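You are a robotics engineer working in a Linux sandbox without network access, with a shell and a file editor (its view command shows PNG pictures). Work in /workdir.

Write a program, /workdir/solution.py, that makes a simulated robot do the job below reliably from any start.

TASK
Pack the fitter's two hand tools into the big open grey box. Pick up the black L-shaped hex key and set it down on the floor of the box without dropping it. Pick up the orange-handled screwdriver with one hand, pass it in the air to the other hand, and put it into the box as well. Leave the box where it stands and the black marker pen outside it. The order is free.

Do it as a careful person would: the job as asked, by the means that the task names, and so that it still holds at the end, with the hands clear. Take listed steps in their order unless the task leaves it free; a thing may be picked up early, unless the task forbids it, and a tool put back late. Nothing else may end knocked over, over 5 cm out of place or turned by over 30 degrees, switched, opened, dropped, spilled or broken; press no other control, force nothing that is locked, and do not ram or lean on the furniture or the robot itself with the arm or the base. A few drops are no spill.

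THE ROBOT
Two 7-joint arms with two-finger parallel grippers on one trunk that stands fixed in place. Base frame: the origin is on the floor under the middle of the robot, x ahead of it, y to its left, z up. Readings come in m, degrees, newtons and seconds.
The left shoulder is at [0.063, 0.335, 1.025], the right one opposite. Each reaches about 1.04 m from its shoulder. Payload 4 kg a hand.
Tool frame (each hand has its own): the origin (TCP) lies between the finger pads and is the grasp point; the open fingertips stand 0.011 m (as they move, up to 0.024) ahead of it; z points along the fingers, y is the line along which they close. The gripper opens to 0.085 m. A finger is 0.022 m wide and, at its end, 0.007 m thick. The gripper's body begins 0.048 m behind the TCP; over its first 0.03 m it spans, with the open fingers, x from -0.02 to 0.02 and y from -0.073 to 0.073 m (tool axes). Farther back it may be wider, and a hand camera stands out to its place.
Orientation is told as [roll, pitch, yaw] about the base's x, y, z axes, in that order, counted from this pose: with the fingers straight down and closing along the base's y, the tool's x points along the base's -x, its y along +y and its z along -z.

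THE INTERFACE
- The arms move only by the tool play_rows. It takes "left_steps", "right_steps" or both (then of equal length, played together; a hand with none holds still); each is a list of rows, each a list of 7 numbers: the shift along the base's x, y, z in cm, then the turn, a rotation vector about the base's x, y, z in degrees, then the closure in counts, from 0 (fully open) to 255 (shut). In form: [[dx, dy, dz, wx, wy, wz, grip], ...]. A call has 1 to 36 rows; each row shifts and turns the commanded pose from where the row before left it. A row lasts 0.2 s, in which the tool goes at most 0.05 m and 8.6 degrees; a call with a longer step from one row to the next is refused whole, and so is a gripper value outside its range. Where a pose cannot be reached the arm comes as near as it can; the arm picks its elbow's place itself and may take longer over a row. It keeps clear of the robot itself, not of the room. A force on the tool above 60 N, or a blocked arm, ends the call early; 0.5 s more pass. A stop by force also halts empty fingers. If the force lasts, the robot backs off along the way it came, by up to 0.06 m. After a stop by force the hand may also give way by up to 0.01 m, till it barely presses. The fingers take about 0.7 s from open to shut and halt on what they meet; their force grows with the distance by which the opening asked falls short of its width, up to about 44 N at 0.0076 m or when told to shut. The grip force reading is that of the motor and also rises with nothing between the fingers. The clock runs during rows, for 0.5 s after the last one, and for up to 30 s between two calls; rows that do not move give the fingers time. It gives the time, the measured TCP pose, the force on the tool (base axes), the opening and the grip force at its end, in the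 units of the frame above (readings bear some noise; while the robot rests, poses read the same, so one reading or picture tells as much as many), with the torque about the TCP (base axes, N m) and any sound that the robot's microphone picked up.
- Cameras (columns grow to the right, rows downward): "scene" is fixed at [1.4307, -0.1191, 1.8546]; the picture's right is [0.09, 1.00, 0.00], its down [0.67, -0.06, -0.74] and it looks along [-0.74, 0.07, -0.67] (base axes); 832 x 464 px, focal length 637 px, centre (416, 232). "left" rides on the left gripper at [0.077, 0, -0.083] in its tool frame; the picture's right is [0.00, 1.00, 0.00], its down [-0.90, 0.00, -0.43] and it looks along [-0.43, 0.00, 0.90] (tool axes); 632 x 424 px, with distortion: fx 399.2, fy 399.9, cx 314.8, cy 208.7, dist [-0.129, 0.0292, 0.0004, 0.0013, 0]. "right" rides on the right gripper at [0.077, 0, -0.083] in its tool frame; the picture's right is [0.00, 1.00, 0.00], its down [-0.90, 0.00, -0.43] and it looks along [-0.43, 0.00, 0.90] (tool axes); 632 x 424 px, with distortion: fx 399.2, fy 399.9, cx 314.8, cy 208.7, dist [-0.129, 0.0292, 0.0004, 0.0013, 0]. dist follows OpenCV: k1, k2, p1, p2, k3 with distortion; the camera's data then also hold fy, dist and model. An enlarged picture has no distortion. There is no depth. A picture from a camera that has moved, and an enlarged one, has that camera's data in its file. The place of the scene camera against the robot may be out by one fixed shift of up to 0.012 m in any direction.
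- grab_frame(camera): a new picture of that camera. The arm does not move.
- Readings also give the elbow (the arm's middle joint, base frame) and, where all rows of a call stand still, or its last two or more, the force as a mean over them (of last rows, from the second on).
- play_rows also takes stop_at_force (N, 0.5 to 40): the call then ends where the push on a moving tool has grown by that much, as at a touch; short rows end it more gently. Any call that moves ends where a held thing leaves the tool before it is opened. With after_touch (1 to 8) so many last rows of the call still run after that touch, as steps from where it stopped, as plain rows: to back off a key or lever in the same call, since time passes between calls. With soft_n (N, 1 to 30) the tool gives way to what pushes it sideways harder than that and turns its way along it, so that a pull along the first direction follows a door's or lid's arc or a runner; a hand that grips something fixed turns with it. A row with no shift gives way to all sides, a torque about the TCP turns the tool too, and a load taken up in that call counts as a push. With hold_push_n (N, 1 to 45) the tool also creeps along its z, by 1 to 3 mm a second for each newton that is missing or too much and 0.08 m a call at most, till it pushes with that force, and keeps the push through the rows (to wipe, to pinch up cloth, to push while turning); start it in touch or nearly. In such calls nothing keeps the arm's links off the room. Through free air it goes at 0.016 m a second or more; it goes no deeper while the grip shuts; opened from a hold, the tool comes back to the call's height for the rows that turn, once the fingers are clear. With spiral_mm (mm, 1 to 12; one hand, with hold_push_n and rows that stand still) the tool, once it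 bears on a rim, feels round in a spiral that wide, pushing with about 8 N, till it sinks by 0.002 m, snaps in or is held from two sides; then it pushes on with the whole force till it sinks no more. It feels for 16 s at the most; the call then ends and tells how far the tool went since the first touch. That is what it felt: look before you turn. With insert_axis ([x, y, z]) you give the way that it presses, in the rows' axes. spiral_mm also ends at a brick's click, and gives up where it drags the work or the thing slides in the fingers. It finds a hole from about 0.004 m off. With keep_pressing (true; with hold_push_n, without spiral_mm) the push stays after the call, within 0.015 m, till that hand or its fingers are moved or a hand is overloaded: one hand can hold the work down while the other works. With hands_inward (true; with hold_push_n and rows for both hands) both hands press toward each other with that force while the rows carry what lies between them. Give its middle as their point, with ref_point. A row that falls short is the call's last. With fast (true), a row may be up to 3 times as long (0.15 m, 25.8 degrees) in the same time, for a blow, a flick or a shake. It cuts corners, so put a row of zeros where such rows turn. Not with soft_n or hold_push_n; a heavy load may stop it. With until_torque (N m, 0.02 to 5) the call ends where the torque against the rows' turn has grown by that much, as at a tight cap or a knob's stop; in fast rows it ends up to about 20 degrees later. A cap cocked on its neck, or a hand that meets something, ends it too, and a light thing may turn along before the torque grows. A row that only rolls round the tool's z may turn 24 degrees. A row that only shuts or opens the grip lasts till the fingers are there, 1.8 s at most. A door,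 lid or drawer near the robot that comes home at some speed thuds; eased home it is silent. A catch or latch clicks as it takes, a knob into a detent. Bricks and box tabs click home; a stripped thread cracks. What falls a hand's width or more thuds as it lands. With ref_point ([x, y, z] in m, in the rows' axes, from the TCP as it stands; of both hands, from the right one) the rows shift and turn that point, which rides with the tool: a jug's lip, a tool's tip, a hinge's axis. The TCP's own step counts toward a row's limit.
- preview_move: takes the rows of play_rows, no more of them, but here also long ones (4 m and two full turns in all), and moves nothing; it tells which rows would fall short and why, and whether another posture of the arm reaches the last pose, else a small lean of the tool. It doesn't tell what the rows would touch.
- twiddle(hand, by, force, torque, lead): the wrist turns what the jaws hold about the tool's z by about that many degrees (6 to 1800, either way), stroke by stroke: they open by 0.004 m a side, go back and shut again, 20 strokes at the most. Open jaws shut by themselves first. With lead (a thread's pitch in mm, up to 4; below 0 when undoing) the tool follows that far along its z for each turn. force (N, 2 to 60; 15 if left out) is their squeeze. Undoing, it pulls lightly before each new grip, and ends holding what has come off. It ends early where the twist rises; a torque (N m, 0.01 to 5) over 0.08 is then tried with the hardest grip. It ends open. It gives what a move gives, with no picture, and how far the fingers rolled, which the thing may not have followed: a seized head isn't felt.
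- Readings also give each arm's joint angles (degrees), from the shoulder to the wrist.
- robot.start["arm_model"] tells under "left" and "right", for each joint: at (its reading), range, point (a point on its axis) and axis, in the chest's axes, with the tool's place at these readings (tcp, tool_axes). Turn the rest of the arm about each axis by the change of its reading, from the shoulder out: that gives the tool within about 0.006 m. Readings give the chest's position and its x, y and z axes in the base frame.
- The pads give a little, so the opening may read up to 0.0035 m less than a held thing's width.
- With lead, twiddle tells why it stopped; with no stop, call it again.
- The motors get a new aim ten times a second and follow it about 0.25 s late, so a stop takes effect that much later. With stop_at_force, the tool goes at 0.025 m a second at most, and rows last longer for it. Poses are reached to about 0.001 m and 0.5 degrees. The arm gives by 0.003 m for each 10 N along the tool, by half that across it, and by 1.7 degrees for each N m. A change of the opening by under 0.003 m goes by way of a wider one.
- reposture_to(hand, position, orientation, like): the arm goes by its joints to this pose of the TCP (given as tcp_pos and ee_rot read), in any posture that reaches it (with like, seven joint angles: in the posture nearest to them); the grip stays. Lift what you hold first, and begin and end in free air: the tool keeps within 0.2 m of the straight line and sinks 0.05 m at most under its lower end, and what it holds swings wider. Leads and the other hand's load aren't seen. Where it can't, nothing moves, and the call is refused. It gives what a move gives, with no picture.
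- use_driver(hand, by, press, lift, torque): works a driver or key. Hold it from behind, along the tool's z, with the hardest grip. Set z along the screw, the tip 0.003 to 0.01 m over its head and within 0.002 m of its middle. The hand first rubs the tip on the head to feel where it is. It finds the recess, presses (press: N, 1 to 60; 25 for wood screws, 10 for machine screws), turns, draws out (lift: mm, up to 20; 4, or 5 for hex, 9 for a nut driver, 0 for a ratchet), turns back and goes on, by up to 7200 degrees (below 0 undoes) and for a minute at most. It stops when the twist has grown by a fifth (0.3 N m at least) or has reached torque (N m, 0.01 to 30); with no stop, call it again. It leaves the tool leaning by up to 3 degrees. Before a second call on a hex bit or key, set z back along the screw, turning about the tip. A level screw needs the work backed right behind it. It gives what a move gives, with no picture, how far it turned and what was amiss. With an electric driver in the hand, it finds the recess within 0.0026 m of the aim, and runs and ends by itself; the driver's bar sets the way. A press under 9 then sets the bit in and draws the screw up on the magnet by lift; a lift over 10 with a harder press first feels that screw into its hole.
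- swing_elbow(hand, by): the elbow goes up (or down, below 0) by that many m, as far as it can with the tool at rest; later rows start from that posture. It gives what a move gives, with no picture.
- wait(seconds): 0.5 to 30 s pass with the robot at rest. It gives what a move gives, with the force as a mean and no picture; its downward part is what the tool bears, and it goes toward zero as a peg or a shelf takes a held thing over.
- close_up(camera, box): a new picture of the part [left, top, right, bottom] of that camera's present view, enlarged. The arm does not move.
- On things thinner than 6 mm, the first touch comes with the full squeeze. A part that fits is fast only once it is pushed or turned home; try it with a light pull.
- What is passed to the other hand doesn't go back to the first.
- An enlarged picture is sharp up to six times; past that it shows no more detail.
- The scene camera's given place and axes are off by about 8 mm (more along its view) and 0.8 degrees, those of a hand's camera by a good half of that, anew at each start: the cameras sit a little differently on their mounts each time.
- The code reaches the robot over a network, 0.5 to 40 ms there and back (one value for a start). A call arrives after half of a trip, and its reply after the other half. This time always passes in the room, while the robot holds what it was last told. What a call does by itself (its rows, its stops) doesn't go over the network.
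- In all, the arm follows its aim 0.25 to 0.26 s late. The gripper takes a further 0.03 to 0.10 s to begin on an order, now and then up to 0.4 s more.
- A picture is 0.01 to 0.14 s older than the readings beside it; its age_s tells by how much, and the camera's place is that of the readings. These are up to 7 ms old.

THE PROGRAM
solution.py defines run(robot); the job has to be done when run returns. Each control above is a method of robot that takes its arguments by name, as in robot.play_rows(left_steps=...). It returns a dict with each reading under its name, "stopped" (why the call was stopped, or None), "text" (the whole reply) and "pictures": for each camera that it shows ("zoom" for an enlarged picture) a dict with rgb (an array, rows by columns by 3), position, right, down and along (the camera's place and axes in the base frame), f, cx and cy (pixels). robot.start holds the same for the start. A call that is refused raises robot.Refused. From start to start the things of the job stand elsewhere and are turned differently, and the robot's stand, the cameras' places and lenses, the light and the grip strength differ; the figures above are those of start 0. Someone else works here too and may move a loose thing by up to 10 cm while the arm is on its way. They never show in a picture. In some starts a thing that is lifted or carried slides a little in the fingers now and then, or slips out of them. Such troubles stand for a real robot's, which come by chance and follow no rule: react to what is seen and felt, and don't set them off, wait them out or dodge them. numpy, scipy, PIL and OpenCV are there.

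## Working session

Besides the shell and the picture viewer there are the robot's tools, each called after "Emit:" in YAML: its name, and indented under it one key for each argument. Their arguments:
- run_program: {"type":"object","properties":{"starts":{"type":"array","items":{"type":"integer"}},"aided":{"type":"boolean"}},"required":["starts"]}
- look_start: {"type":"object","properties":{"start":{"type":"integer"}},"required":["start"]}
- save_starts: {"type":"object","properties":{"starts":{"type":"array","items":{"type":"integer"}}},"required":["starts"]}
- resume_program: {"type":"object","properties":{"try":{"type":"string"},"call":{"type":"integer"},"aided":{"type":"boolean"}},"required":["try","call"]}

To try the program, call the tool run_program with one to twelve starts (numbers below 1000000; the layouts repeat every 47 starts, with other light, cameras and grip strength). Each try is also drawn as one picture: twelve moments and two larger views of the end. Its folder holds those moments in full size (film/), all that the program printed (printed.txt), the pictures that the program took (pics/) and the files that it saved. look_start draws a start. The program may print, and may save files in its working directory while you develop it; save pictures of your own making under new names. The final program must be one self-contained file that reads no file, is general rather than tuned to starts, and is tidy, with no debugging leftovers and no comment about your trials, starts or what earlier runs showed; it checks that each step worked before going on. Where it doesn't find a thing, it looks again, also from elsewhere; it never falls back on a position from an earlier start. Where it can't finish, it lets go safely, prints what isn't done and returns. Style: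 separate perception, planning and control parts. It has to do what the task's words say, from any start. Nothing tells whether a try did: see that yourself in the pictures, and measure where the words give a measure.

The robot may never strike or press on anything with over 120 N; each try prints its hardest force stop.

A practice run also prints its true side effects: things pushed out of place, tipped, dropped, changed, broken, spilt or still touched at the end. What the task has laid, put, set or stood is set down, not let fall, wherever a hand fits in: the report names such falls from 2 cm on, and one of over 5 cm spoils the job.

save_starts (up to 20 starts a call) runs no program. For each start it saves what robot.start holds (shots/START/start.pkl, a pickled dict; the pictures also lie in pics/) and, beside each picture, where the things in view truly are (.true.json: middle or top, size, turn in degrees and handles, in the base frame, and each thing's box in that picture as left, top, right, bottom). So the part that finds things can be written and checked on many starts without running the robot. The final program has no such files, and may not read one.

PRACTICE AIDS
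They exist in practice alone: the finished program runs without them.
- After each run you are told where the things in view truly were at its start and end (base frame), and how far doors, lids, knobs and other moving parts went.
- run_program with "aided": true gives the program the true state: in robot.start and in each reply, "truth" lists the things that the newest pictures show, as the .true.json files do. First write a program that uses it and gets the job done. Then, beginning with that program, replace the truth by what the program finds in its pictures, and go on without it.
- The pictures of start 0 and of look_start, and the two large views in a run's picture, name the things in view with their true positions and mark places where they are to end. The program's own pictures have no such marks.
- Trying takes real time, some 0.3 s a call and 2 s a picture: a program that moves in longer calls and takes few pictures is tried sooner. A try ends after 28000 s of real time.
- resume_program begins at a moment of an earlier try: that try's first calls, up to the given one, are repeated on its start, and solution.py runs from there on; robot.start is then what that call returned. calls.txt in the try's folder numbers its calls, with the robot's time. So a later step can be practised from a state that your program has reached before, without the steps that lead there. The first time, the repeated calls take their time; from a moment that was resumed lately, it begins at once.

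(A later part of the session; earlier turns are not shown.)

```bash
cd /workdir && ls && wc -l src/*.py && cat build.sh && cat src/50_task.py
```

```text
build.sh
dev
pics
runs
shots
solution.py
src
start0
   16 src/00_head.py
  181 src/10_shapes.py
   35 src/12_tools.py
  168 src/20_view.py
  376 src/22_find.py
   62 src/24_map.py
  303 src/30_plan.py
  238 src/32_grasp.py
  120 src/40_control.py
  451 src/50_task.py
 1950 total
#!/bin/bash
cd /workdir
python - "$@" <<'P'
import glob,sys,re
parts=[open(f).read().strip('\n') for f in sorted(glob.glob('src/*.py'))]
s='\n\n\n'.join(parts)+'\n'
s=re.sub(r'\n{4,}','\n\n\n',s)
for extra in sys.argv[1:]: s+=open(extra).read()
compile(s,'solution.py','exec'); open('solution.py','w').write(s)
P
# =====================================================================================
# The job
# =====================================================================================

SURVEY_DISTANCE = 0.42
BENCH_SURVEY = ((0.52, 0.10), (0.48, -0.10), (0.48, -0.40), (0.72, -0.40), (0.72, -0.12), (0.58, -0.25))
BENCH_FRINGE = ((0.55, -0.62), (0.55, 0.42), (0.92, -0.15), (0.92, -0.45))
BOX_SURVEY = ((0.72, 0.18), (0.92, 0.18), (0.58, 0.15), (0.75, 0.38), (0.75, -0.05))
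NARROW_GAP = 0.02    # for empty fingers in tight places
SURE = 0.2           # the support at which a sighting needs no further look
MOST_SETBACKS = 12   # with one tool, before it is given up
MOST_STEPS = 70


@dataclass(eq=False)
class Tool:
    """One of the two tools, and what is known of it."""
    shape: Shape
    find: Callable
    lying: Pose = None      # where it was seen to lie, as long as that is believed
    guess: Pose = None      # where to look for it first
    doubted: list = field(default_factory=list)  # places where a close look didn't find it
    holder: str = None
    grip: Grip = None
    receiver: str = None    # the hand that it was passed to
    set_down: bool = False  # whether it was last let go of on the floor of the box
    relayed: bool = False   # whether it was ever put on the bench for a new grip
    setbacks: int = 0       # in all
    failures: int = 0       # since a hand last took it or set it down

    @property
    def needs_passing(self):
        return self.shape is DRIVER and self.receiver is None

    def believe(self, sightings, least=0.0, doubting=True):
        """Takes the likeliest of the sightings for the tool's place. Returns whether there is one."""
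        seen = best_of([likeliest(self.shape, sightings, self.guess, self.doubted if doubting else ())], least)
        self.lying = seen and seen.pose
        self.guess = self.lying or self.guess
        return seen is not None

    def taken(self, hand, grip):
        self.holder, self.grip, self.lying, self.set_down, self.failures = hand, grip, None, False, 0

    def left(self, guess):
        self.holder, self.grip, self.lying, self.guess = None, None, None, guess


class Job:
    def __init__(self, robot):
        self.controls = Controls(robot)
        self.arms = {hand: Arm(robot.start, hand) for hand in HANDS}
        self.tools = [Tool(KEY, find_key), Tool(DRIVER, find_driver)]
        self.bench, self.box, self.box_in_scene = BenchMap(), None, None
        self.box_known = self.bench_known = self.inspected = False

    # ------------------------------------------------------------ what is where

    def held_by(self, hand):
        return next((tool for tool in self.tools if tool.holder == hand), None)

    def packed(self, tool):
        return tool.set_down and tool.lying is not None and ground_under(self.box, tool.lying.p) == BOX_FLOOR_Z

    def body(self, hand):
        tool = self.held_by(hand)
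        return tool.grip.body if tool else hand_spheres(round(self.controls.gap(hand), 2))

    def lying_spheres(self, but=None):
        return [placed(tool.lying, tool.shape.spheres) for tool in self.tools if tool.lying and tool is not but]

    def room(self, but=None):
        """The bench, the box and the tools that lie about."""
        return Room(self.bench, self.box, self.lying_spheres(but))

    def room_for(self, hand):
        """The same with the other arm, as it stands."""
        other = other_hand(hand)
        return self.room().including(placed(self.controls.pose(other), self.body(other)),
                                     self.arms[other].links(self.controls.posture(other)[None])[0])

    def check_hold(self, hand):
        """Raises a setback if the hand has lost the tool that it should hold."""
        tool = self.held_by(hand)
        if tool and self.controls.gap(hand) < 0.0015:
            self.controls.set_gap(hand, NARROW_GAP)
            tool.left(laid_flat(self.box, self.controls.pose(hand) @ tool.grip.pose, tool.shape))
            raise Setback(f"the {tool.shape.name} slipped out of the {hand} hand")

    # ------------------------------------------------------------ moving about

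    def travel(self, hand, posture):
        """Goes through free air to a posture; where the arm strays from the plan, it plans anew."""
        arm, controls, tool, room = self.arms[hand], self.controls, self.held_by(hand), self.room_for(hand)
        if not tool and room.clearance(arm, np.array([controls.posture(hand), posture]), self.body(hand)).min() < 0.025:
            controls.set_gap(hand, NARROW_GAP)
        load = tool.grip.pose.out(tool.shape.middle) if tool else None
        for _ in range(6):
            *legs, last = legs_of(plan_route(arm, room, controls.posture(hand), posture, self.body(hand), load))
            if all(self.follow(hand, leg, 0.6) for leg in legs) and self.follow(hand, last, 1.2):
                return
        raise Setback(f"the {hand} arm didn't get where it was sent")

    def follow(self, hand, leg, leeway):
        """Plays a leg of a route. Returns whether the hand got to its end, with no joint further off than that."""
        controls = self.controls
        poses, joints, _ = self.arms[hand].forward(leg)
        stopped = controls.play(hand, poses)
        self.check_hold(hand)
        if stopped:
            raise Setback(f"the {hand} arm was stopped on its way")
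        if np.abs(controls.posture(hand) - leg[-1]).max() > 0.35:
            controls.raise_elbow(hand, joints[-1, 3, 2])
        if 0.005 < controls.miss(hand, poses[-1]) < 0.03:
            controls.straight(hand, poses[-1])
        self.check_hold(hand)
        return controls.miss(hand, poses[-1]) < 0.01 and np.abs(controls.posture(hand) - leg[-1]).max() < leeway

    def rest(self, hand):
        arm, poses = self.arms[hand], resting_poses(self.arms[hand])
        if np.linalg.norm(self.controls.pose(hand).p - poses.p[0]) > 0.02:
            now, costs = self.controls.posture(hand), np.zeros(len(poses.p))
            self.travel(hand, plan_pose(arm, self.room_for(hand), now, poses, costs, self.body(hand)))

    def go_to_entry(self, way):
        self.arms[way.hand].tried.append(way.goal)
        self.rest(other_hand(way.hand))
        self.travel(way.hand, way.posture)

    def look_here(self, hand):
        """Takes a picture; an empty hand first opens out of its camera's way, if it has room."""
        posture, wide = self.controls.posture(hand)[None], hand_spheres(FULL_GAP)
        if not self.held_by(hand) and self.room_for(hand).clearance(self.arms[hand], posture, wide)[0] > 0.008:
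            self.controls.set_gap(hand, FULL_GAP)
        return self.controls.look(hand)

    def look_at(self, target, distance=SURVEY_DISTANCE, spin=np.pi):
        """Looks down at a point with the nearer hand."""
        hand = "left" if target[1] > -0.02 else "right"
        self.rest(other_hand(hand))
        body = self.body(hand) if self.held_by(hand) else hand_spheres(FULL_GAP)
        now = self.controls.posture(hand)
        self.travel(hand, plan_look(self.arms[hand], self.room_for(hand), now, target, distance, body, spin))
        return self.look_here(hand)

    def looks(self, places, z=BENCH_Z, spin=np.pi):
        """Yields a view of each place that a camera can be brought over."""
        for place in places:
            try:
                yield self.look_at(np.r_[place[:2], z], spin=spin)
            except Setback as setback:
                print(f"A look was left out: {setback}.")

    # ------------------------------------------------------------ looking for things

    def locate_box(self):
        """Finds the box roughly with the scene camera, then exactly from above."""
        rough = find_box(self.controls.look("scene"))
        places = [box.p for box in (self.box, rough and rough.pose) if box] + list(BOX_SURVEY)
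        found = []
        while places and not best_of(found, 0.85):
            place = places.pop(0)
            for view in self.looks([place], BOX_RIM_Z - 0.03):
                found.append(best_of([find_box(view, np.array(place))], 0.7))
                if found[-1] and sum(map(bool, found)) < 3:
                    places.insert(0, found[-1].pose.p)
        if not any(found):
            raise Setback("the box wasn't found", weight=MOST_SETBACKS)
        self.box, self.box_known = best_of(found).pose, True
        self.box_in_scene = rough.pose if rough and np.linalg.norm(rough.pose.p - self.box.p) < 0.06 else None

    def check_box(self):
        if self.box_in_scene and box_has_moved(self.controls.look("scene"), self.box_in_scene):
            self.box_known = False
            raise Setback("the box has been moved")

    def survey(self):
        """Looks over the bench from several places; finds the tools and what stands round them."""
        views = list(self.looks(BENCH_SURVEY))
        for tool in self.tools:
            if not self.packed(tool):
                tool.believe([tool.find(view, self.box) for view in views], SURE)
        self.bench = BenchMap()
        self.bench.add(views, self.box, self.lying_spheres())
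        self.bench_known = True

    def search(self, tool):
        """Looks for a tool where it should be, then in the box and all over the bench."""
        first = [tool.guess.out(tool.shape.middle)] if tool.guess else []
        rounds = ((first, np.pi, tool.guess), (first, np.pi / 2, tool.guess),
                  ([self.box.p, *BENCH_SURVEY], np.pi, None), (BENCH_FRINGE, np.pi, None))
        views, sightings = [], []
        for places, spin, expected in rounds:
            for view in self.looks(places, spin=spin):
                views.append(view)
                sightings.append(tool.find(view, self.box, expected))
                if tool.believe(sightings, SURE):
                    break
            if tool.lying:
                break
        if not tool.believe(sightings):
            raise Setback(f"the {tool.shape.name} wasn't found", weight=MOST_SETBACKS // 2)
        if ground_under(self.box, tool.lying.p) == BENCH_Z:
            self.bench.add(views, self.box, self.lying_spheres())

    def inspect(self):
        """Looks into the box; a tool that isn't seen there has to be searched for."""
        self.check_box()
        for view in self.looks([self.box.p]):
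            for tool in filter(self.packed, self.tools):
                tool.believe([tool.find(view, self.box, tool.guess)], SURE)
        self.inspected = True

    # ------------------------------------------------------------ picking up

    def best_pick(self, tool):
        """The best way to take the tool, judged also by what has to follow it; or None."""
        room, relay_cost = self.room(but=tool), 30 if tool.relayed else 8
        stretch = {hand: np.linalg.norm((self.box.p - arm.shoulder)[:2]) for hand, arm in self.arms.items()}
        near, far = sorted(HANDS, key=stretch.get)

        def then(arm, grip, most):
            if tool.needs_passing:
                return 0 if arm.hand == far else np.interp(stretch[far], (0.7, 0.95), (0, relay_cost))
            if tool.receiver == other_hand(arm.hand):
                return 2 * relay_cost
            plan = plan_packing(arm, room, grip, min(most, relay_cost))
            return plan.cost if plan else relay_cost

        return plan_pick([self.arms[near], self.arms[far]], room, tool.shape, tool.lying, then)

    def look_for(self, tool, hand):
        """Looks for a tool, near where it should be, from where the hand stands. Returns whether it is seen."""
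        return tool.believe([tool.find(self.look_here(hand), self.box, tool.guess)], SURE / 2, doubting=False)

    def back_off(self, tool, way, why):
        """Gives up an approach, and looks what has become of the tool."""
        self.controls.straight(way.hand, way.entry)
        self.look_for(tool, way.hand)
        raise Setback(why)

    def come_down_on(self, tool, way, gap):
        """Looks at the tool from an approach's entry, then feels down to its goal, corrected by that look.

        Returns the corrected approach.
        """
        controls, hand, shape, planned_for = self.controls, way.hand, tool.shape, tool.lying
        self.go_to_entry(way)
        if not self.look_for(tool, hand):
            tool.doubted.append(planned_for)
            raise Setback(f"the {shape.name} isn't where it was")
        way = way.moved(tool.lying @ planned_for.inverse())
        if shape.apart(tool.lying, planned_for) > SAME_PLACE:
            raise Setback(f"the {shape.name} lies elsewhere than it seemed to")
        if self.room(but=tool).gaps(placed(way.goal, hand_spheres(gap))).min() < LEAST_ROOM - 0.001:
            raise Setback(f"the {shape.name} lies closer to other things than it seemed to")

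        controls.set_gap(hand, gap)
        controls.straight(hand, way.entry)
        if controls.come_to(hand, way.short_of_goal(0.008)):
            controls.feel_down(hand, way.goal, 0.004)
        if controls.pose(hand).p[2] - way.goal.p[2] > 0.003:
            self.back_off(tool, way, f"the {hand} hand met something on its way to the {shape.name}")
        return way

    def fetch(self, tool):
        """Picks the tool up or, where the fingers can't get round it, first slides it into the open."""
        plan = self.best_pick(tool)
        if plan:
            return self.pick(tool, *plan)
        plans = [plan_slide(arm, self.room(but=tool), tool.shape, tool.lying) for arm in self.arms.values()]
        if any(plans):
            return self.slide(tool, *min(filter(None, plans), key=lambda plan: plan[0].cost))
        tool.doubted.append(tool.lying)
        tool.lying = None
        raise Setback(f"no way for the fingers to get at the {tool.shape.name}")

    def slide(self, tool, way, shift):
        controls, hand = self.controls, way.hand
        way = self.come_down_on(tool, way, 0)
        controls.bear_down(hand, 6)
        controls.straight(hand, controls.pose(hand).shifted(shift), 0.005, stop_at_force=12)
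        done = (controls.pose(hand).p - way.goal.p) * (1, 1, 0)
        controls.straight(hand, way.entry.shifted(done), 0.012)
        tool.left(tool.lying.shifted(done))

    def pick(self, tool, way, spot):
        controls, hand, shape = self.controls, way.hand, tool.shape
        way = self.come_down_on(tool, way, spot.opening)
        if shape is KEY:
            controls.bear_down(hand, 1.5)  # the thin key escapes from under fingertips that don't touch the ground
        if not still_there(controls.look(hand), shape, tool.lying) and tool.failures < 3:
            self.back_off(tool, way, f"the {shape.name} isn't between the fingers")
        if not controls.shut_on(hand, spot.width):
            controls.set_gap(hand, spot.opening)
            tool.doubted.append(tool.lying)
            self.back_off(tool, way, f"the {hand} hand missed the {shape.name}")
        tool.taken(hand, grip_from(shape, spot, way.goal, tool.lying))
        if tool.receiver != hand:
            tool.receiver = None

        lift = plan_lift(self.arms[hand], self.room(), controls.pose(hand), tool.grip)
        start = controls.pose(hand).shifted(0.008 * UP)
        for goal, step in ((start, 0.005), (start.shifted(lift), 0.012)):
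            controls.straight(hand, goal, step)
            self.check_hold(hand)

    # ------------------------------------------------------------ passing on

    def pass_on(self, tool, grip, giving, taking):
        controls, planned_for = self.controls, tool.grip.pose
        giver, taker = giving.hand, taking.hand
        self.arms[giver].tried.append(giving.goal)
        self.rest(taker)
        self.travel(giver, self.arms[giver].solve(giving.goal[None])[0][0])
        controls.set_gap(taker, FULL_GAP)
        self.travel(taker, taking.posture)

        views, hand = [controls.look(giver), controls.look(taker)], controls.pose(giver)
        self.check_hold(giver)
        seen = find_held_driver(views, hand, hand @ planned_for)
        if seen is None:
            raise Setback(f"the screwdriver isn't seen in the {giver} hand")
        tool.grip = Grip(DRIVER, tool.grip.spot, hand.inverse() @ seen.pose)
        if DRIVER.apart(tool.grip.pose, planned_for) > 0.03:
            raise Setback(f"the screwdriver has slid in the {giver} hand")
        taking = taking.moved(seen.pose @ (giving.goal @ planned_for).inverse())

        controls.set_gap(taker, grip.spot.opening)
        controls.straight(taker, taking.entry)
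        if not (controls.come_to(taker, taking.goal) and controls.shut_on(taker, grip.spot.width)):
            controls.set_gap(taker, grip.spot.opening)
            controls.straight(taker, taking.entry)
            self.check_hold(giver)
            raise Setback(f"the {taker} hand didn't get hold of the screwdriver")
        controls.set_gap(giver, controls.gap(giver) + 0.02)
        tool.taken(taker, grip)
        tool.receiver = taker
        controls.straight(giver, giving.entry, 0.012)
        self.check_hold(taker)

    # ------------------------------------------------------------ putting down

    def carry_on(self, tool):
        """Passes a held tool on or packs it; where that can't be done, it goes onto the bench for a new grip."""
        if tool.failures < 4 and tool.needs_passing:
            giver, taker = self.arms[tool.holder], self.arms[other_hand(tool.holder)]
            plan = plan_pass(giver, taker, self.room(), self.controls.posture(giver.hand), tool.grip)
            if plan:
                return self.pass_on(tool, *plan)
        elif tool.failures < 4:
            way = plan_packing(self.arms[tool.holder], self.room(), tool.grip)
            if way:
                self.put_down(tool, way)
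                tool.set_down, self.inspected = True, False
                return
        tool.setbacks += 2
        tool.relayed = True
        self.set_aside(tool)

    def set_aside(self, tool):
        other = self.arms[other_hand(tool.holder)]
        way = plan_relay(self.arms[tool.holder], other, self.room(), tool.grip)
        if way is None:
            raise Setback(f"no place to set the {tool.shape.name} down")
        self.put_down(tool, way)

    def put_down(self, tool, way):
        """Lowers the tool till it is felt to rest on the ground, lets go, draws back and looks at it."""
        controls, hand = self.controls, way.hand

        def height():
            return controls.pose(hand).p[2] - way.goal.p[2]

        self.go_to_entry(way)
        self.check_box()
        touched = controls.straight(hand, way.short_of_goal(0.01), stop_at_force=5)
        if height() > 0.02:
            self.check_hold(hand)
        elif not touched:
            touched = controls.feel_down(hand, way.goal, 0.025)
        if 0.006 < height() < 0.06:
            controls.straight(hand, way.goal, 0.002, stop_at_force=8)  # a tool that hangs askew is levelled
        if height() > 0.02 or not touched:
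            controls.straight(hand, way.entry)
            self.check_hold(hand)
            self.box_known = False
            raise Setback(f"the {tool.shape.name} didn't come down where the ground should be")

        pose = controls.pose(hand)
        if abs(pose.R[2, 1]) > 0.1:
            controls.straight(hand, pose.shifted(0.007 * abs(pose.R[2, 1]) * UP), 0.002)
        controls.set_gap(hand, controls.gap(hand) + 0.014)
        tool.left(laid_flat(self.box, pose @ tool.grip.pose, tool.shape))
        controls.straight(hand, controls.pose(hand).shifted(-0.012 * pose.R[:, 2]), 0.005)
        controls.straight(hand, way.entry, 0.015)
        self.look_for(tool, hand)

    # ------------------------------------------------------------ the whole job

    def next_tool(self):
        """The tool to work on: one in a hand, else the one that has given the least trouble."""
        open_tools = [tool for tool in self.tools if tool.holder or not self.packed(tool) and tool.setbacks < MOST_SETBACKS]
        return min(open_tools, key=lambda tool: (tool.holder is None, not tool.set_down, tool.failures // 4), default=None)

    def advance(self, tool):
        """Does the next step."""
        if not self.box_known:
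            self.locate_box()
        elif tool is None:
            self.inspect()
        elif tool.holder:
            self.carry_on(tool)
        elif not self.bench_known:
            self.survey()
        elif tool.lying is None:
            self.search(tool)
        else:
            self.fetch(tool)

    def work(self):
        for _ in range(MOST_STEPS):
            tool = self.next_tool()
            if tool is None and (self.inspected or not self.box_known):
                return
            try:
                self.advance(tool)
            except Setback as setback:
                print(f"Setback: {setback}.")
                if tool:
                    tool.setbacks += setback.weight
                    tool.failures += 1
                    if tool.holder is None and tool.failures % 3 == 0:
                        self.box_known = self.bench_known = False

    def finish(self):
        """Sets down what is still held, takes the hands out of the way and tells how things stand."""
        steps = [partial(self.set_aside, tool) for tool in self.tools if tool.holder]
        for step in steps + [partial(self.rest, hand) for hand in HANDS * 2]:
            try:
                step()
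            except Setback as setback:
                print(f"Setback: {setback}.")
        for tool in self.tools:
            print(f"The {tool.shape.name} is packed." if self.packed(tool) else f"Not done: the {tool.shape.name} isn't packed.")


def run(robot):
    job = Job(robot)
    job.work()
    job.finish()
```

```bash
cd /workdir && cat src/00_head.py src/10_shapes.py src/12_tools.py src/20_view.py
```

```text
"""Packs the hex key and the screwdriver into the grey box with a two-armed robot.

Parts: shapes and small geometry helpers, perception, planning, control, and the job itself.
Lengths are in metres and angles in radians unless a name or comment says otherwise.
"""
from dataclasses import dataclass, field
from functools import lru_cache, partial
from itertools import product
from typing import Callable

import cv2
import numpy as np
from scipy import ndimage, optimize
from scipy.spatial import cKDTree
from scipy.spatial.transform import Rotation

# =====================================================================================
# Shapes and geometry
# =====================================================================================

HANDS = ("left", "right")
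UP = np.array([0.0, 0.0, 1.0])
TOOL_DOWN = np.diag([-1.0, 1.0, -1.0])  # tool axes at roll = pitch = yaw = 0

BENCH_Z = 0.800                          # the bench top; each pick feels for it anew
CLUTTER_HEIGHT = 0.104                   # the tallest of the instruments near the tools
OVERHANG = 0.028                         # how far their handles may stick out

BOX_HEIGHT = 0.180
BOX_FLOOR_Z = BENCH_Z + 0.004
BOX_RIM_Z = BENCH_Z + BOX_HEIGHT
BOX_RIM_OUT = np.array([0.200, 0.150])   # half sizes
BOX_RIM_IN = np.array([0.187, 0.138])
BOX_FLOOR = np.array([0.182, 0.132])
BOX_CORNERS = np.array([(x, y, z) for x in np.linspace(-1, 1, 5) for y in np.linspace(-1, 1, 5)
                        for z in (0, 0.5, 1)]) * (*(BOX_RIM_OUT - 0.002), BOX_HEIGHT)

# The key's frame: the origin is where its two arms' middle lines meet, the long arm runs along
# x and the short one along y. A key that lies on its other side has its z pointing down.
KEY_LONG, KEY_SHORT, KEY_RADIUS = 0.0922, 0.0335, 0.0025

# The screwdriver's frame: the origin is where the shaft leaves the handle; x points to the tip.
DRIVER_PROFILE = np.array([  # (x, radius)
    (-0.1030, 0.0030), (-0.1015, 0.0085), (-0.0975, 0.0132), (-0.0925, 0.0156), (-0.0865, 0.0162),
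    (-0.0680, 0.0163), (-0.0490, 0.0162), (-0.0380, 0.0149), (-0.0245, 0.0121), (-0.0160, 0.0121),
    (-0.0080, 0.0128), (-0.0030, 0.0112), (0.0000, 0.0070), (0.0005, 0.0030), (0.1010, 0.0030)])
DRIVER_DARK = (-0.0865, -0.0245)         # the black grip between the two orange ends
DRIVER_RADIUS = 0.0155

FULL_GAP = 0.085
CAMERA_IN_TOOL = np.array([0.077, 0.0, -0.083])
CAMERA_AXES_IN_TOOL = np.array([[0, 1, 0], [-0.9026, 0, -0.4305], [-0.4305, 0, 0.9026]]).T


def other_hand(hand):
    return HANDS[1 - HANDS.index(hand)]


def unit(v):
    v = np.asarray(v, float)
    return v / np.linalg.norm(v, axis=-1, keepdims=True)


def turn(rotvec):
    return Rotation.from_rotvec(rotvec).as_matrix()


def heading(angle):
    return np.stack([np.cos(angle), np.sin(angle), np.zeros_like(angle)], axis=-1)


def rotate(R, v):
    return (R @ np.asarray(v)[..., None])[..., 0]


def combinations(*choices):
    """Every combination of the choices, as one array for each."""
    return [axis.ravel() for axis in np.meshgrid(*choices, indexing="ij")]


@dataclass(frozen=True, eq=False)
class Pose:
    """A frame, or a stack of them: the origin p and the axes, the columns of R."""
    p: np.ndarray
    R: np.ndarray

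    @staticmethod
    def flat(x, y, z, yaw):
        return Pose(np.stack(np.broadcast_arrays(x, y, z), axis=-1), turn(np.multiply.outer(yaw, UP)))

    @staticmethod
    def turned(axis, angle):
        return Pose(np.zeros(np.shape(angle) + (3,)), turn(np.multiply.outer(angle, axis)))

    @property
    def yaw(self):
        return np.arctan2(self.R[..., 1, 0], self.R[..., 0, 0])

    def __getitem__(self, index):
        return Pose(self.p[index], self.R[index])

    def __matmul__(self, other):
        return Pose(self.p + rotate(self.R, other.p), self.R @ other.R)

    def inverse(self):
        back = np.swapaxes(self.R, -1, -2)
        return Pose(-rotate(back, self.p), back)

    def out(self, points):
        return points @ np.swapaxes(self.R, -1, -2) + (self.p if self.p.ndim == 1 else self.p[:, None])

    def into(self, points):
        return (points - self.p) @ self.R

    def shifted(self, by):
        p = self.p + by
        return Pose(p, np.broadcast_to(self.R, p.shape + (3,)))

    def nudged(self, delta):
        """Moved by a shift and a rotation vector in its own axes."""
        return self @ Pose(np.asarray(delta[:3]), turn(delta[3:]))

    def way_to(self, other):
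        """The shift and the rotation vector, in the outer axes, that lead to the other pose."""
        return other.p - self.p, Rotation.from_matrix(other.R @ self.inverse().R).as_rotvec()


def box_distance(box, points, half):
    """The level distance of points from a rectangle of this half size round the box; below 0 inside."""
    beyond = np.abs(box.into(points)[..., :2]) - half
    return np.linalg.norm(np.maximum(beyond, 0), axis=-1) + np.minimum(beyond.max(axis=-1), 0)


def tip_reach(gap):
    """How far the fingertips stand ahead of the TCP; the fingers swing on parallel links."""
    return np.sqrt(0.058 ** 2 - (gap / 2 - 0.0045) ** 2) - 0.0333


def hand_blocks(gap):
    """The gripper as boxes (low corner, high corner) in the tool frame; the pads come first."""
    half, tip = gap / 2, tip_reach(gap)
    knuckle = np.array([np.interp(gap, [0, 0.042, 0.085], v)
                        for v in ([0.056, 0.0615, 0.0635], [-0.064, -0.076, -0.089])])
    finger = [((-0.011, half, tip - 0.038), (0.011, half + 0.007, tip)),
              ((-0.007, half, tip - 0.045), (0.007, half + 0.014, tip - 0.006))]
    for start, end, width in (((half + 0.027, tip - 0.051), knuckle, 0.013),
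                              ((half + 0.009, tip - 0.045), (0.013, -0.078), 0.018),
                              (knuckle, (0.035, -0.085), 0.008)):
        for y, z in np.linspace(start, end, 6):
            finger.append(((-width, y - 0.006, z - 0.006), (width, y + 0.006, z + 0.006)))
    blocks = []
    for low, high in finger:
        blocks += [(low, high), ((low[0], -high[1], low[2]), (high[0], -low[1], high[2]))]
    blocks += [((-0.018, -0.025, -0.065), (0.018, 0.025, -0.048)),    # palm
               ((-0.020, -0.043, -0.103), (0.020, 0.043, -0.065)),
               ((-0.054, -0.017, -0.123), (-0.032, 0.017, -0.084)),   # box on the gripper's back
               ((0.037, -0.008, -0.128), (0.065, 0.008, -0.105)),     # camera bracket
               ((0.064, -0.022, -0.119), (0.098, 0.022, -0.084)),     # camera
               ((0.030, -0.046, -0.169), (0.077, 0.046, -0.137))]     # housing on the wrist
    return np.array(blocks)


def block_corners(block):
    return np.array(list(product(*np.transpose(block))))




def spheres_along(start, end, radius, step=0.005):
    """Rows (x, y, z, radius) that fill a rod."""
    points = np.linspace(start, end, 2 + int(np.linalg.norm(np.subtract(end, start)) / step))
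    return np.c_[points, np.full(len(points), radius)]


def placed(pose, spheres):
    points = pose.out(spheres[:, :3])
    return np.concatenate([points, np.broadcast_to(spheres[:, 3:], points[..., :1].shape)], axis=-1)


@lru_cache
def hand_spheres(gap):
    """The hand in its tool frame: points on the edges of its blocks, and spheres for the wrist."""
    points = []
    for low, high in hand_blocks(gap):
        lattice = np.transpose(combinations(*(np.linspace(a, b, 2 + int((b - a) / 0.015)) for a, b in zip(low, high))))
        points.append(lattice[np.sum((lattice == low) | (lattice == high), axis=1) >= 2])
    points = np.concatenate(points)
    points = points[np.sort(np.unique(np.round(points / 0.004), axis=0, return_index=True)[1])]
    return np.r_[np.pad(points, ((0, 0), (0, 1))),
                 spheres_along((0, 0, -0.115), (0, 0, -0.25), 0.038, 0.012),
                 spheres_along((0, 0, -0.28), (0, 0, -0.31), 0.05, 0.02)]


KEY_SPHERES = np.r_[spheres_along((0, 0, 0), (KEY_LONG - KEY_RADIUS, 0, 0), KEY_RADIUS),
                    spheres_along((0, 0, 0), (0, KEY_SHORT - KEY_RADIUS, 0), KEY_RADIUS)]
DRIVER_SPHERES = np.array([(x, 0, 0, min(np.interp(x, *DRIVER_PROFILE.T), 0.103 + x, max(0.002 - x, 0.003)))
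                           for x in np.arange(-0.092, 0.1, 0.005)])

@dataclass(frozen=True)
class Spot:
    """A place where the fingers can take a tool: a point on a rod, in the tool's own frame."""
    point: tuple
    rod: tuple      # the rod's direction
    width: float
    opening: float  # the fingers' gap on the way there
    cost: float


@dataclass(frozen=True, eq=False)
class Shape:
    name: str
    spheres: np.ndarray
    middle: np.ndarray  # about its centre of mass
    height: float       # of its axis when it lies
    spots: tuple
    rolls: tuple        # degrees by which a hand that picks it up may lean about the rod

    def apart(self, one, other):
        """How far any part of the tool moves from one pose to the other."""
        return np.linalg.norm(one.out(self.spheres[:, :3]) - other.out(self.spheres[:, :3]), axis=1).max()


KEY = Shape("hex key", KEY_SPHERES, np.array([0.034, 0.004, 0]), KEY_RADIUS,
            tuple(Spot((x, 0, 0), (1, 0, 0), 0.005, 0.020, cost)
                  for x, cost in ((0.036, 0), (0.024, 0.3), (0.052, 0.3), (0.068, 0.8), (0.083, 1.4), (0.012, 1.6)))
            + tuple(Spot((0, y, 0), (0, 1, 0), 0.005, 0.020, cost)
                    for y, cost in ((0.021, 1.0), (0.027, 1.5), (0.013, 1.5))), (0,))
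DRIVER = Shape("screwdriver", DRIVER_SPHERES, np.array([-0.036, 0, 0]), DRIVER_RADIUS,
               (Spot((-0.016, 0, 0), (1, 0, 0), 0.025, 0.044, 0),
                Spot((-0.069, 0, 0), (1, 0, 0), 0.032, 0.052, 0.2),
                Spot((0.017, 0, 0), (1, 0, 0), 0.006, 0.024, 1.2),
                Spot((0.045, 0, 0), (1, 0, 0), 0.006, 0.024, 2.4)), (0, -10, 10, -20, 20, -32, 32))
# =====================================================================================
# Perception
# =====================================================================================

class View:
    """One picture with its camera; `mount` corrects the camera's given place and axes."""

    def __init__(self, picture, camera, mount=np.zeros(6), tool=None, gap=FULL_GAP):
        self.picture, self.camera, self.tool, self.gap = picture, camera, tool, gap
        self.rgb = np.asarray(picture["rgb"], np.float32)
        self.grey = self.rgb.mean(axis=2)
        axes = Rotation.from_matrix(np.transpose([picture[k] for k in ("right", "down", "along")]))
        self.given = Pose(np.asarray(picture["position"], float), axes.as_matrix())
        self.focal = np.array([picture["f"], picture.get("fy") or picture["f"]])
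        self.centre = np.array([picture["cx"], picture["cy"]])
        self.dist = np.zeros(5) if picture.get("dist") is None else np.asarray(picture["dist"], float)
        self.set_mount(mount)

    def set_mount(self, mount):
        self.pose = self.given.nudged(mount)
        self.open = np.ones(self.grey.shape, np.uint8)
        if self.tool is not None:
            self.hide(self.tool, hand_blocks(self.gap)[:-4])

    def hide(self, tool, blocks):
        """Marks what these blocks of a hand cover as not to be used."""
        for block in blocks:
            self.open[self.covered(tool.out(block_corners(block)))] = 0

    def covered(self, points, border=9):
        """The pixels in the hull of these points, or within a few of it."""
        mask = np.zeros(self.grey.shape, np.uint8)
        ahead = points[self.pose.into(points)[:, 2] > 0.005]
        if len(ahead):
            hull = cv2.convexHull(np.round(self.project(ahead)).astype(np.int32))
            cv2.fillConvexPoly(mask, hull, 1)
            cv2.polylines(mask, [hull], True, 1, border)
        return mask > 0

    def project(self, points, pose=None):
        local = (pose or self.pose).into(points)
        x, y = np.moveaxis(local[..., :2] / np.maximum(local[..., 2:], 1e-4), -1, 0)
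        k1, k2, p1, p2, k3 = self.dist
        x, y = np.clip(x, -4, 4), np.clip(y, -4, 4)
        r2 = np.minimum(x * x + y * y, 1.6)
        radial = 1 + r2 * (k1 + r2 * (k2 + r2 * k3))
        bent = np.stack([x * radial + 2 * p1 * x * y + p2 * (r2 + 2 * x * x),
                         y * radial + 2 * p2 * x * y + p1 * (r2 + 2 * y * y)], -1)
        return np.where(local[..., 2:] > 1e-4, bent * self.focal + self.centre, -1e4)

    def rays(self, pixels):
        flat = ((np.asarray(pixels, float) - self.centre) / self.focal).reshape(-1, 1, 2)
        straight = cv2.undistortPoints(flat, np.eye(3), self.dist)[:, 0]
        return unit(np.c_[straight, np.ones(len(straight))]) @ self.pose.R.T

    def on_plane(self, pixels, point, normal=UP):
        rays = self.rays(pixels)
        return self.pose.p + rays * ((point - self.pose.p) @ normal / (rays @ normal))[:, None]

    @staticmethod
    def read(image, pixels, outside=None):
        """The image at these pixels; beyond its border the nearest value, or `outside`."""
        shape = pixels.shape[:-1]
        grid = pixels.astype(np.float32).reshape(-1, shape[-1], 2)
        border = cv2.BORDER_REPLICATE if outside is None else cv2.BORDER_CONSTANT
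        values = cv2.remap(image, grid, None, cv2.INTER_LINEAR, borderMode=border, borderValue=outside or 0)
        return values.reshape(shape + image.shape[2:])

    def sees(self, pixels):
        return self.read(self.open * np.uint8(255), pixels, 0) == 255


class Grid:
    """A level raster over the bench; rows run along x and columns along y."""

    def __init__(self, low, high, step):
        self.low, self.step = np.asarray(low, float)[:2], step
        self.shape = tuple(np.ceil((np.asarray(high)[:2] - self.low) / step).astype(int) + 1)

    def points(self, z):
        xy = np.moveaxis(np.indices(self.shape), 0, -1) * self.step + self.low
        return np.dstack([xy, np.full(self.shape, z)])

    def place(self, cell):
        return self.low + np.asarray(cell) * self.step

    def cell(self, xy):
        return (np.asarray(xy)[..., :2] - self.low) / self.step


def disc(size):
    return cv2.getStructuringElement(cv2.MORPH_ELLIPSE, (size, size))


def find_edges(view, image, pixels, normals, signs, reach):
    """Searches along each normal for the strongest step in brightness.

    A sign of 1 asks for a step up, -1 for a step down and 0 for either.
    Returns the pixels of the steps and their strengths, which are zero where none is seen.
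    """
    steps = np.arange(-reach, reach + 0.01, 0.25)
    lines = pixels[:, None] + steps[:, None] * normals[:, None]
    slope = ndimage.gaussian_filter1d(view.read(image, lines), 3.0, axis=1, order=1, mode="nearest") * 4
    slope = np.where(signs[:, None] == 0, np.abs(slope), slope * signs[:, None])
    best = np.argmax(slope * (1 - 0.5 * (steps / reach) ** 2), axis=1)
    rows = np.arange(len(pixels))
    for _ in range(4):
        around = np.clip(best[:, None] + [-1, 0, 1], 0, len(steps) - 1)
        best = around[rows, np.argmax(slope[rows[:, None], around], axis=1)]
    found = lines[rows, best]
    inside = np.all((found > 2) & (found < np.array(image.shape[::-1]) - 3), axis=1)
    return found, slope[rows, best] * (inside & (best > 0) & (best < len(steps) - 1))


def outline_normals(view, points, tangents, outward, pose=None):
    """The pixels of points on an outline and the unit normals there, pointing outward."""
    pixels = view.project(points, pose)
    along = unit(view.project(points + 1e-4 * tangents, pose) - pixels + 1e-9)
    normals = np.c_[along[:, 1], -along[:, 0]]
    side = np.sum(normals * (view.project(points + 1e-4 * outward, pose) - pixels), axis=1)
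    return pixels, normals * np.where(side < 0, -1, 1)[:, None]


def pad_outline(gap):
    """The edges of the two pads that the hand's camera sees against the background."""
    corner = np.array([0, gap / 2, tip_reach(gap)])
    edges = [((0.007, -0.00049, 0), (-0.006, -0.00042, 0), (0, -1, 0), 12),
             ((-0.011, 0.00009, -0.005), (-0.011, 0.00009, -0.028), (0, -1, 0), 16),
             ((0.010, 0.0015, -0.0008), (0.010, 0.0055, -0.0008), (0, 0, 1), 10),
             ((0.011, 0.0066, -0.004), (0.011, 0.0066, -0.007), (0, 1, 0), 4)]
    rows = [np.array([corner + point, unit(np.subtract(b, a)), outward]) * (1, side, 1)
            for a, b, outward, count in edges for point in np.linspace(a, b, count) for side in (-1, 1)]
    return np.swapaxes(rows, 0, 1)


def calibrate_mount(views):
    """Finds how a hand's camera really sits, from where its open fingers appear in its pictures.

    The brightest value of each pixel over the views leaves the dark fingers on a light ground.
    Returns the correction of the camera's pose, or None if the fingers' edges aren't clear.
    """
    view = views[0]
    image = np.max([v.grey for v in views], axis=0)
    points, tangents, outward = pad_outline(view.gap)
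    points, tangents, outward = view.tool.out(points), tangents @ view.tool.R.T, outward @ view.tool.R.T
    spread = np.array([0.003, 0.003, 0.006, 0.005, 0.005, 0.005])

    pixels, normals = outline_normals(view, points, tangents, outward, view.given)
    trials = np.arange(-0.012, 0.0121, 0.0008)
    shifts = np.array(list(product(trials, trials, np.arange(-0.02, 0.0201, 0.002))))
    moved = view.project(points - (shifts @ view.given.R.T)[:, None], view.given)
    outer, inner = (view.read(image, moved + 3 * side * normals) for side in (1, -1))
    mount = np.r_[shifts[np.argmax(np.mean((outer - inner) / (outer + inner + 10), axis=1))], 0, 0, 0]
    for reach in (7, 4, 3):
        pixels, normals = outline_normals(view, points, tangents, outward, view.given.nudged(mount))
        found, strength = find_edges(view, image, pixels, normals, np.ones(len(pixels)), reach)
        clear = strength > 4

        def misfit(scaled):
            off = view.project(points, view.given.nudged(scaled * spread)) - found
            return np.r_[np.sum(off * normals, axis=1) * clear, scaled]

        fit = optimize.least_squares(misfit, mount / spread, loss="soft_l1")
        mount = fit.x * spread
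    agree = clear & (np.abs(fit.fun[:-6]) < 1.0)
    return mount if agree.mean() > 0.6 else None
```

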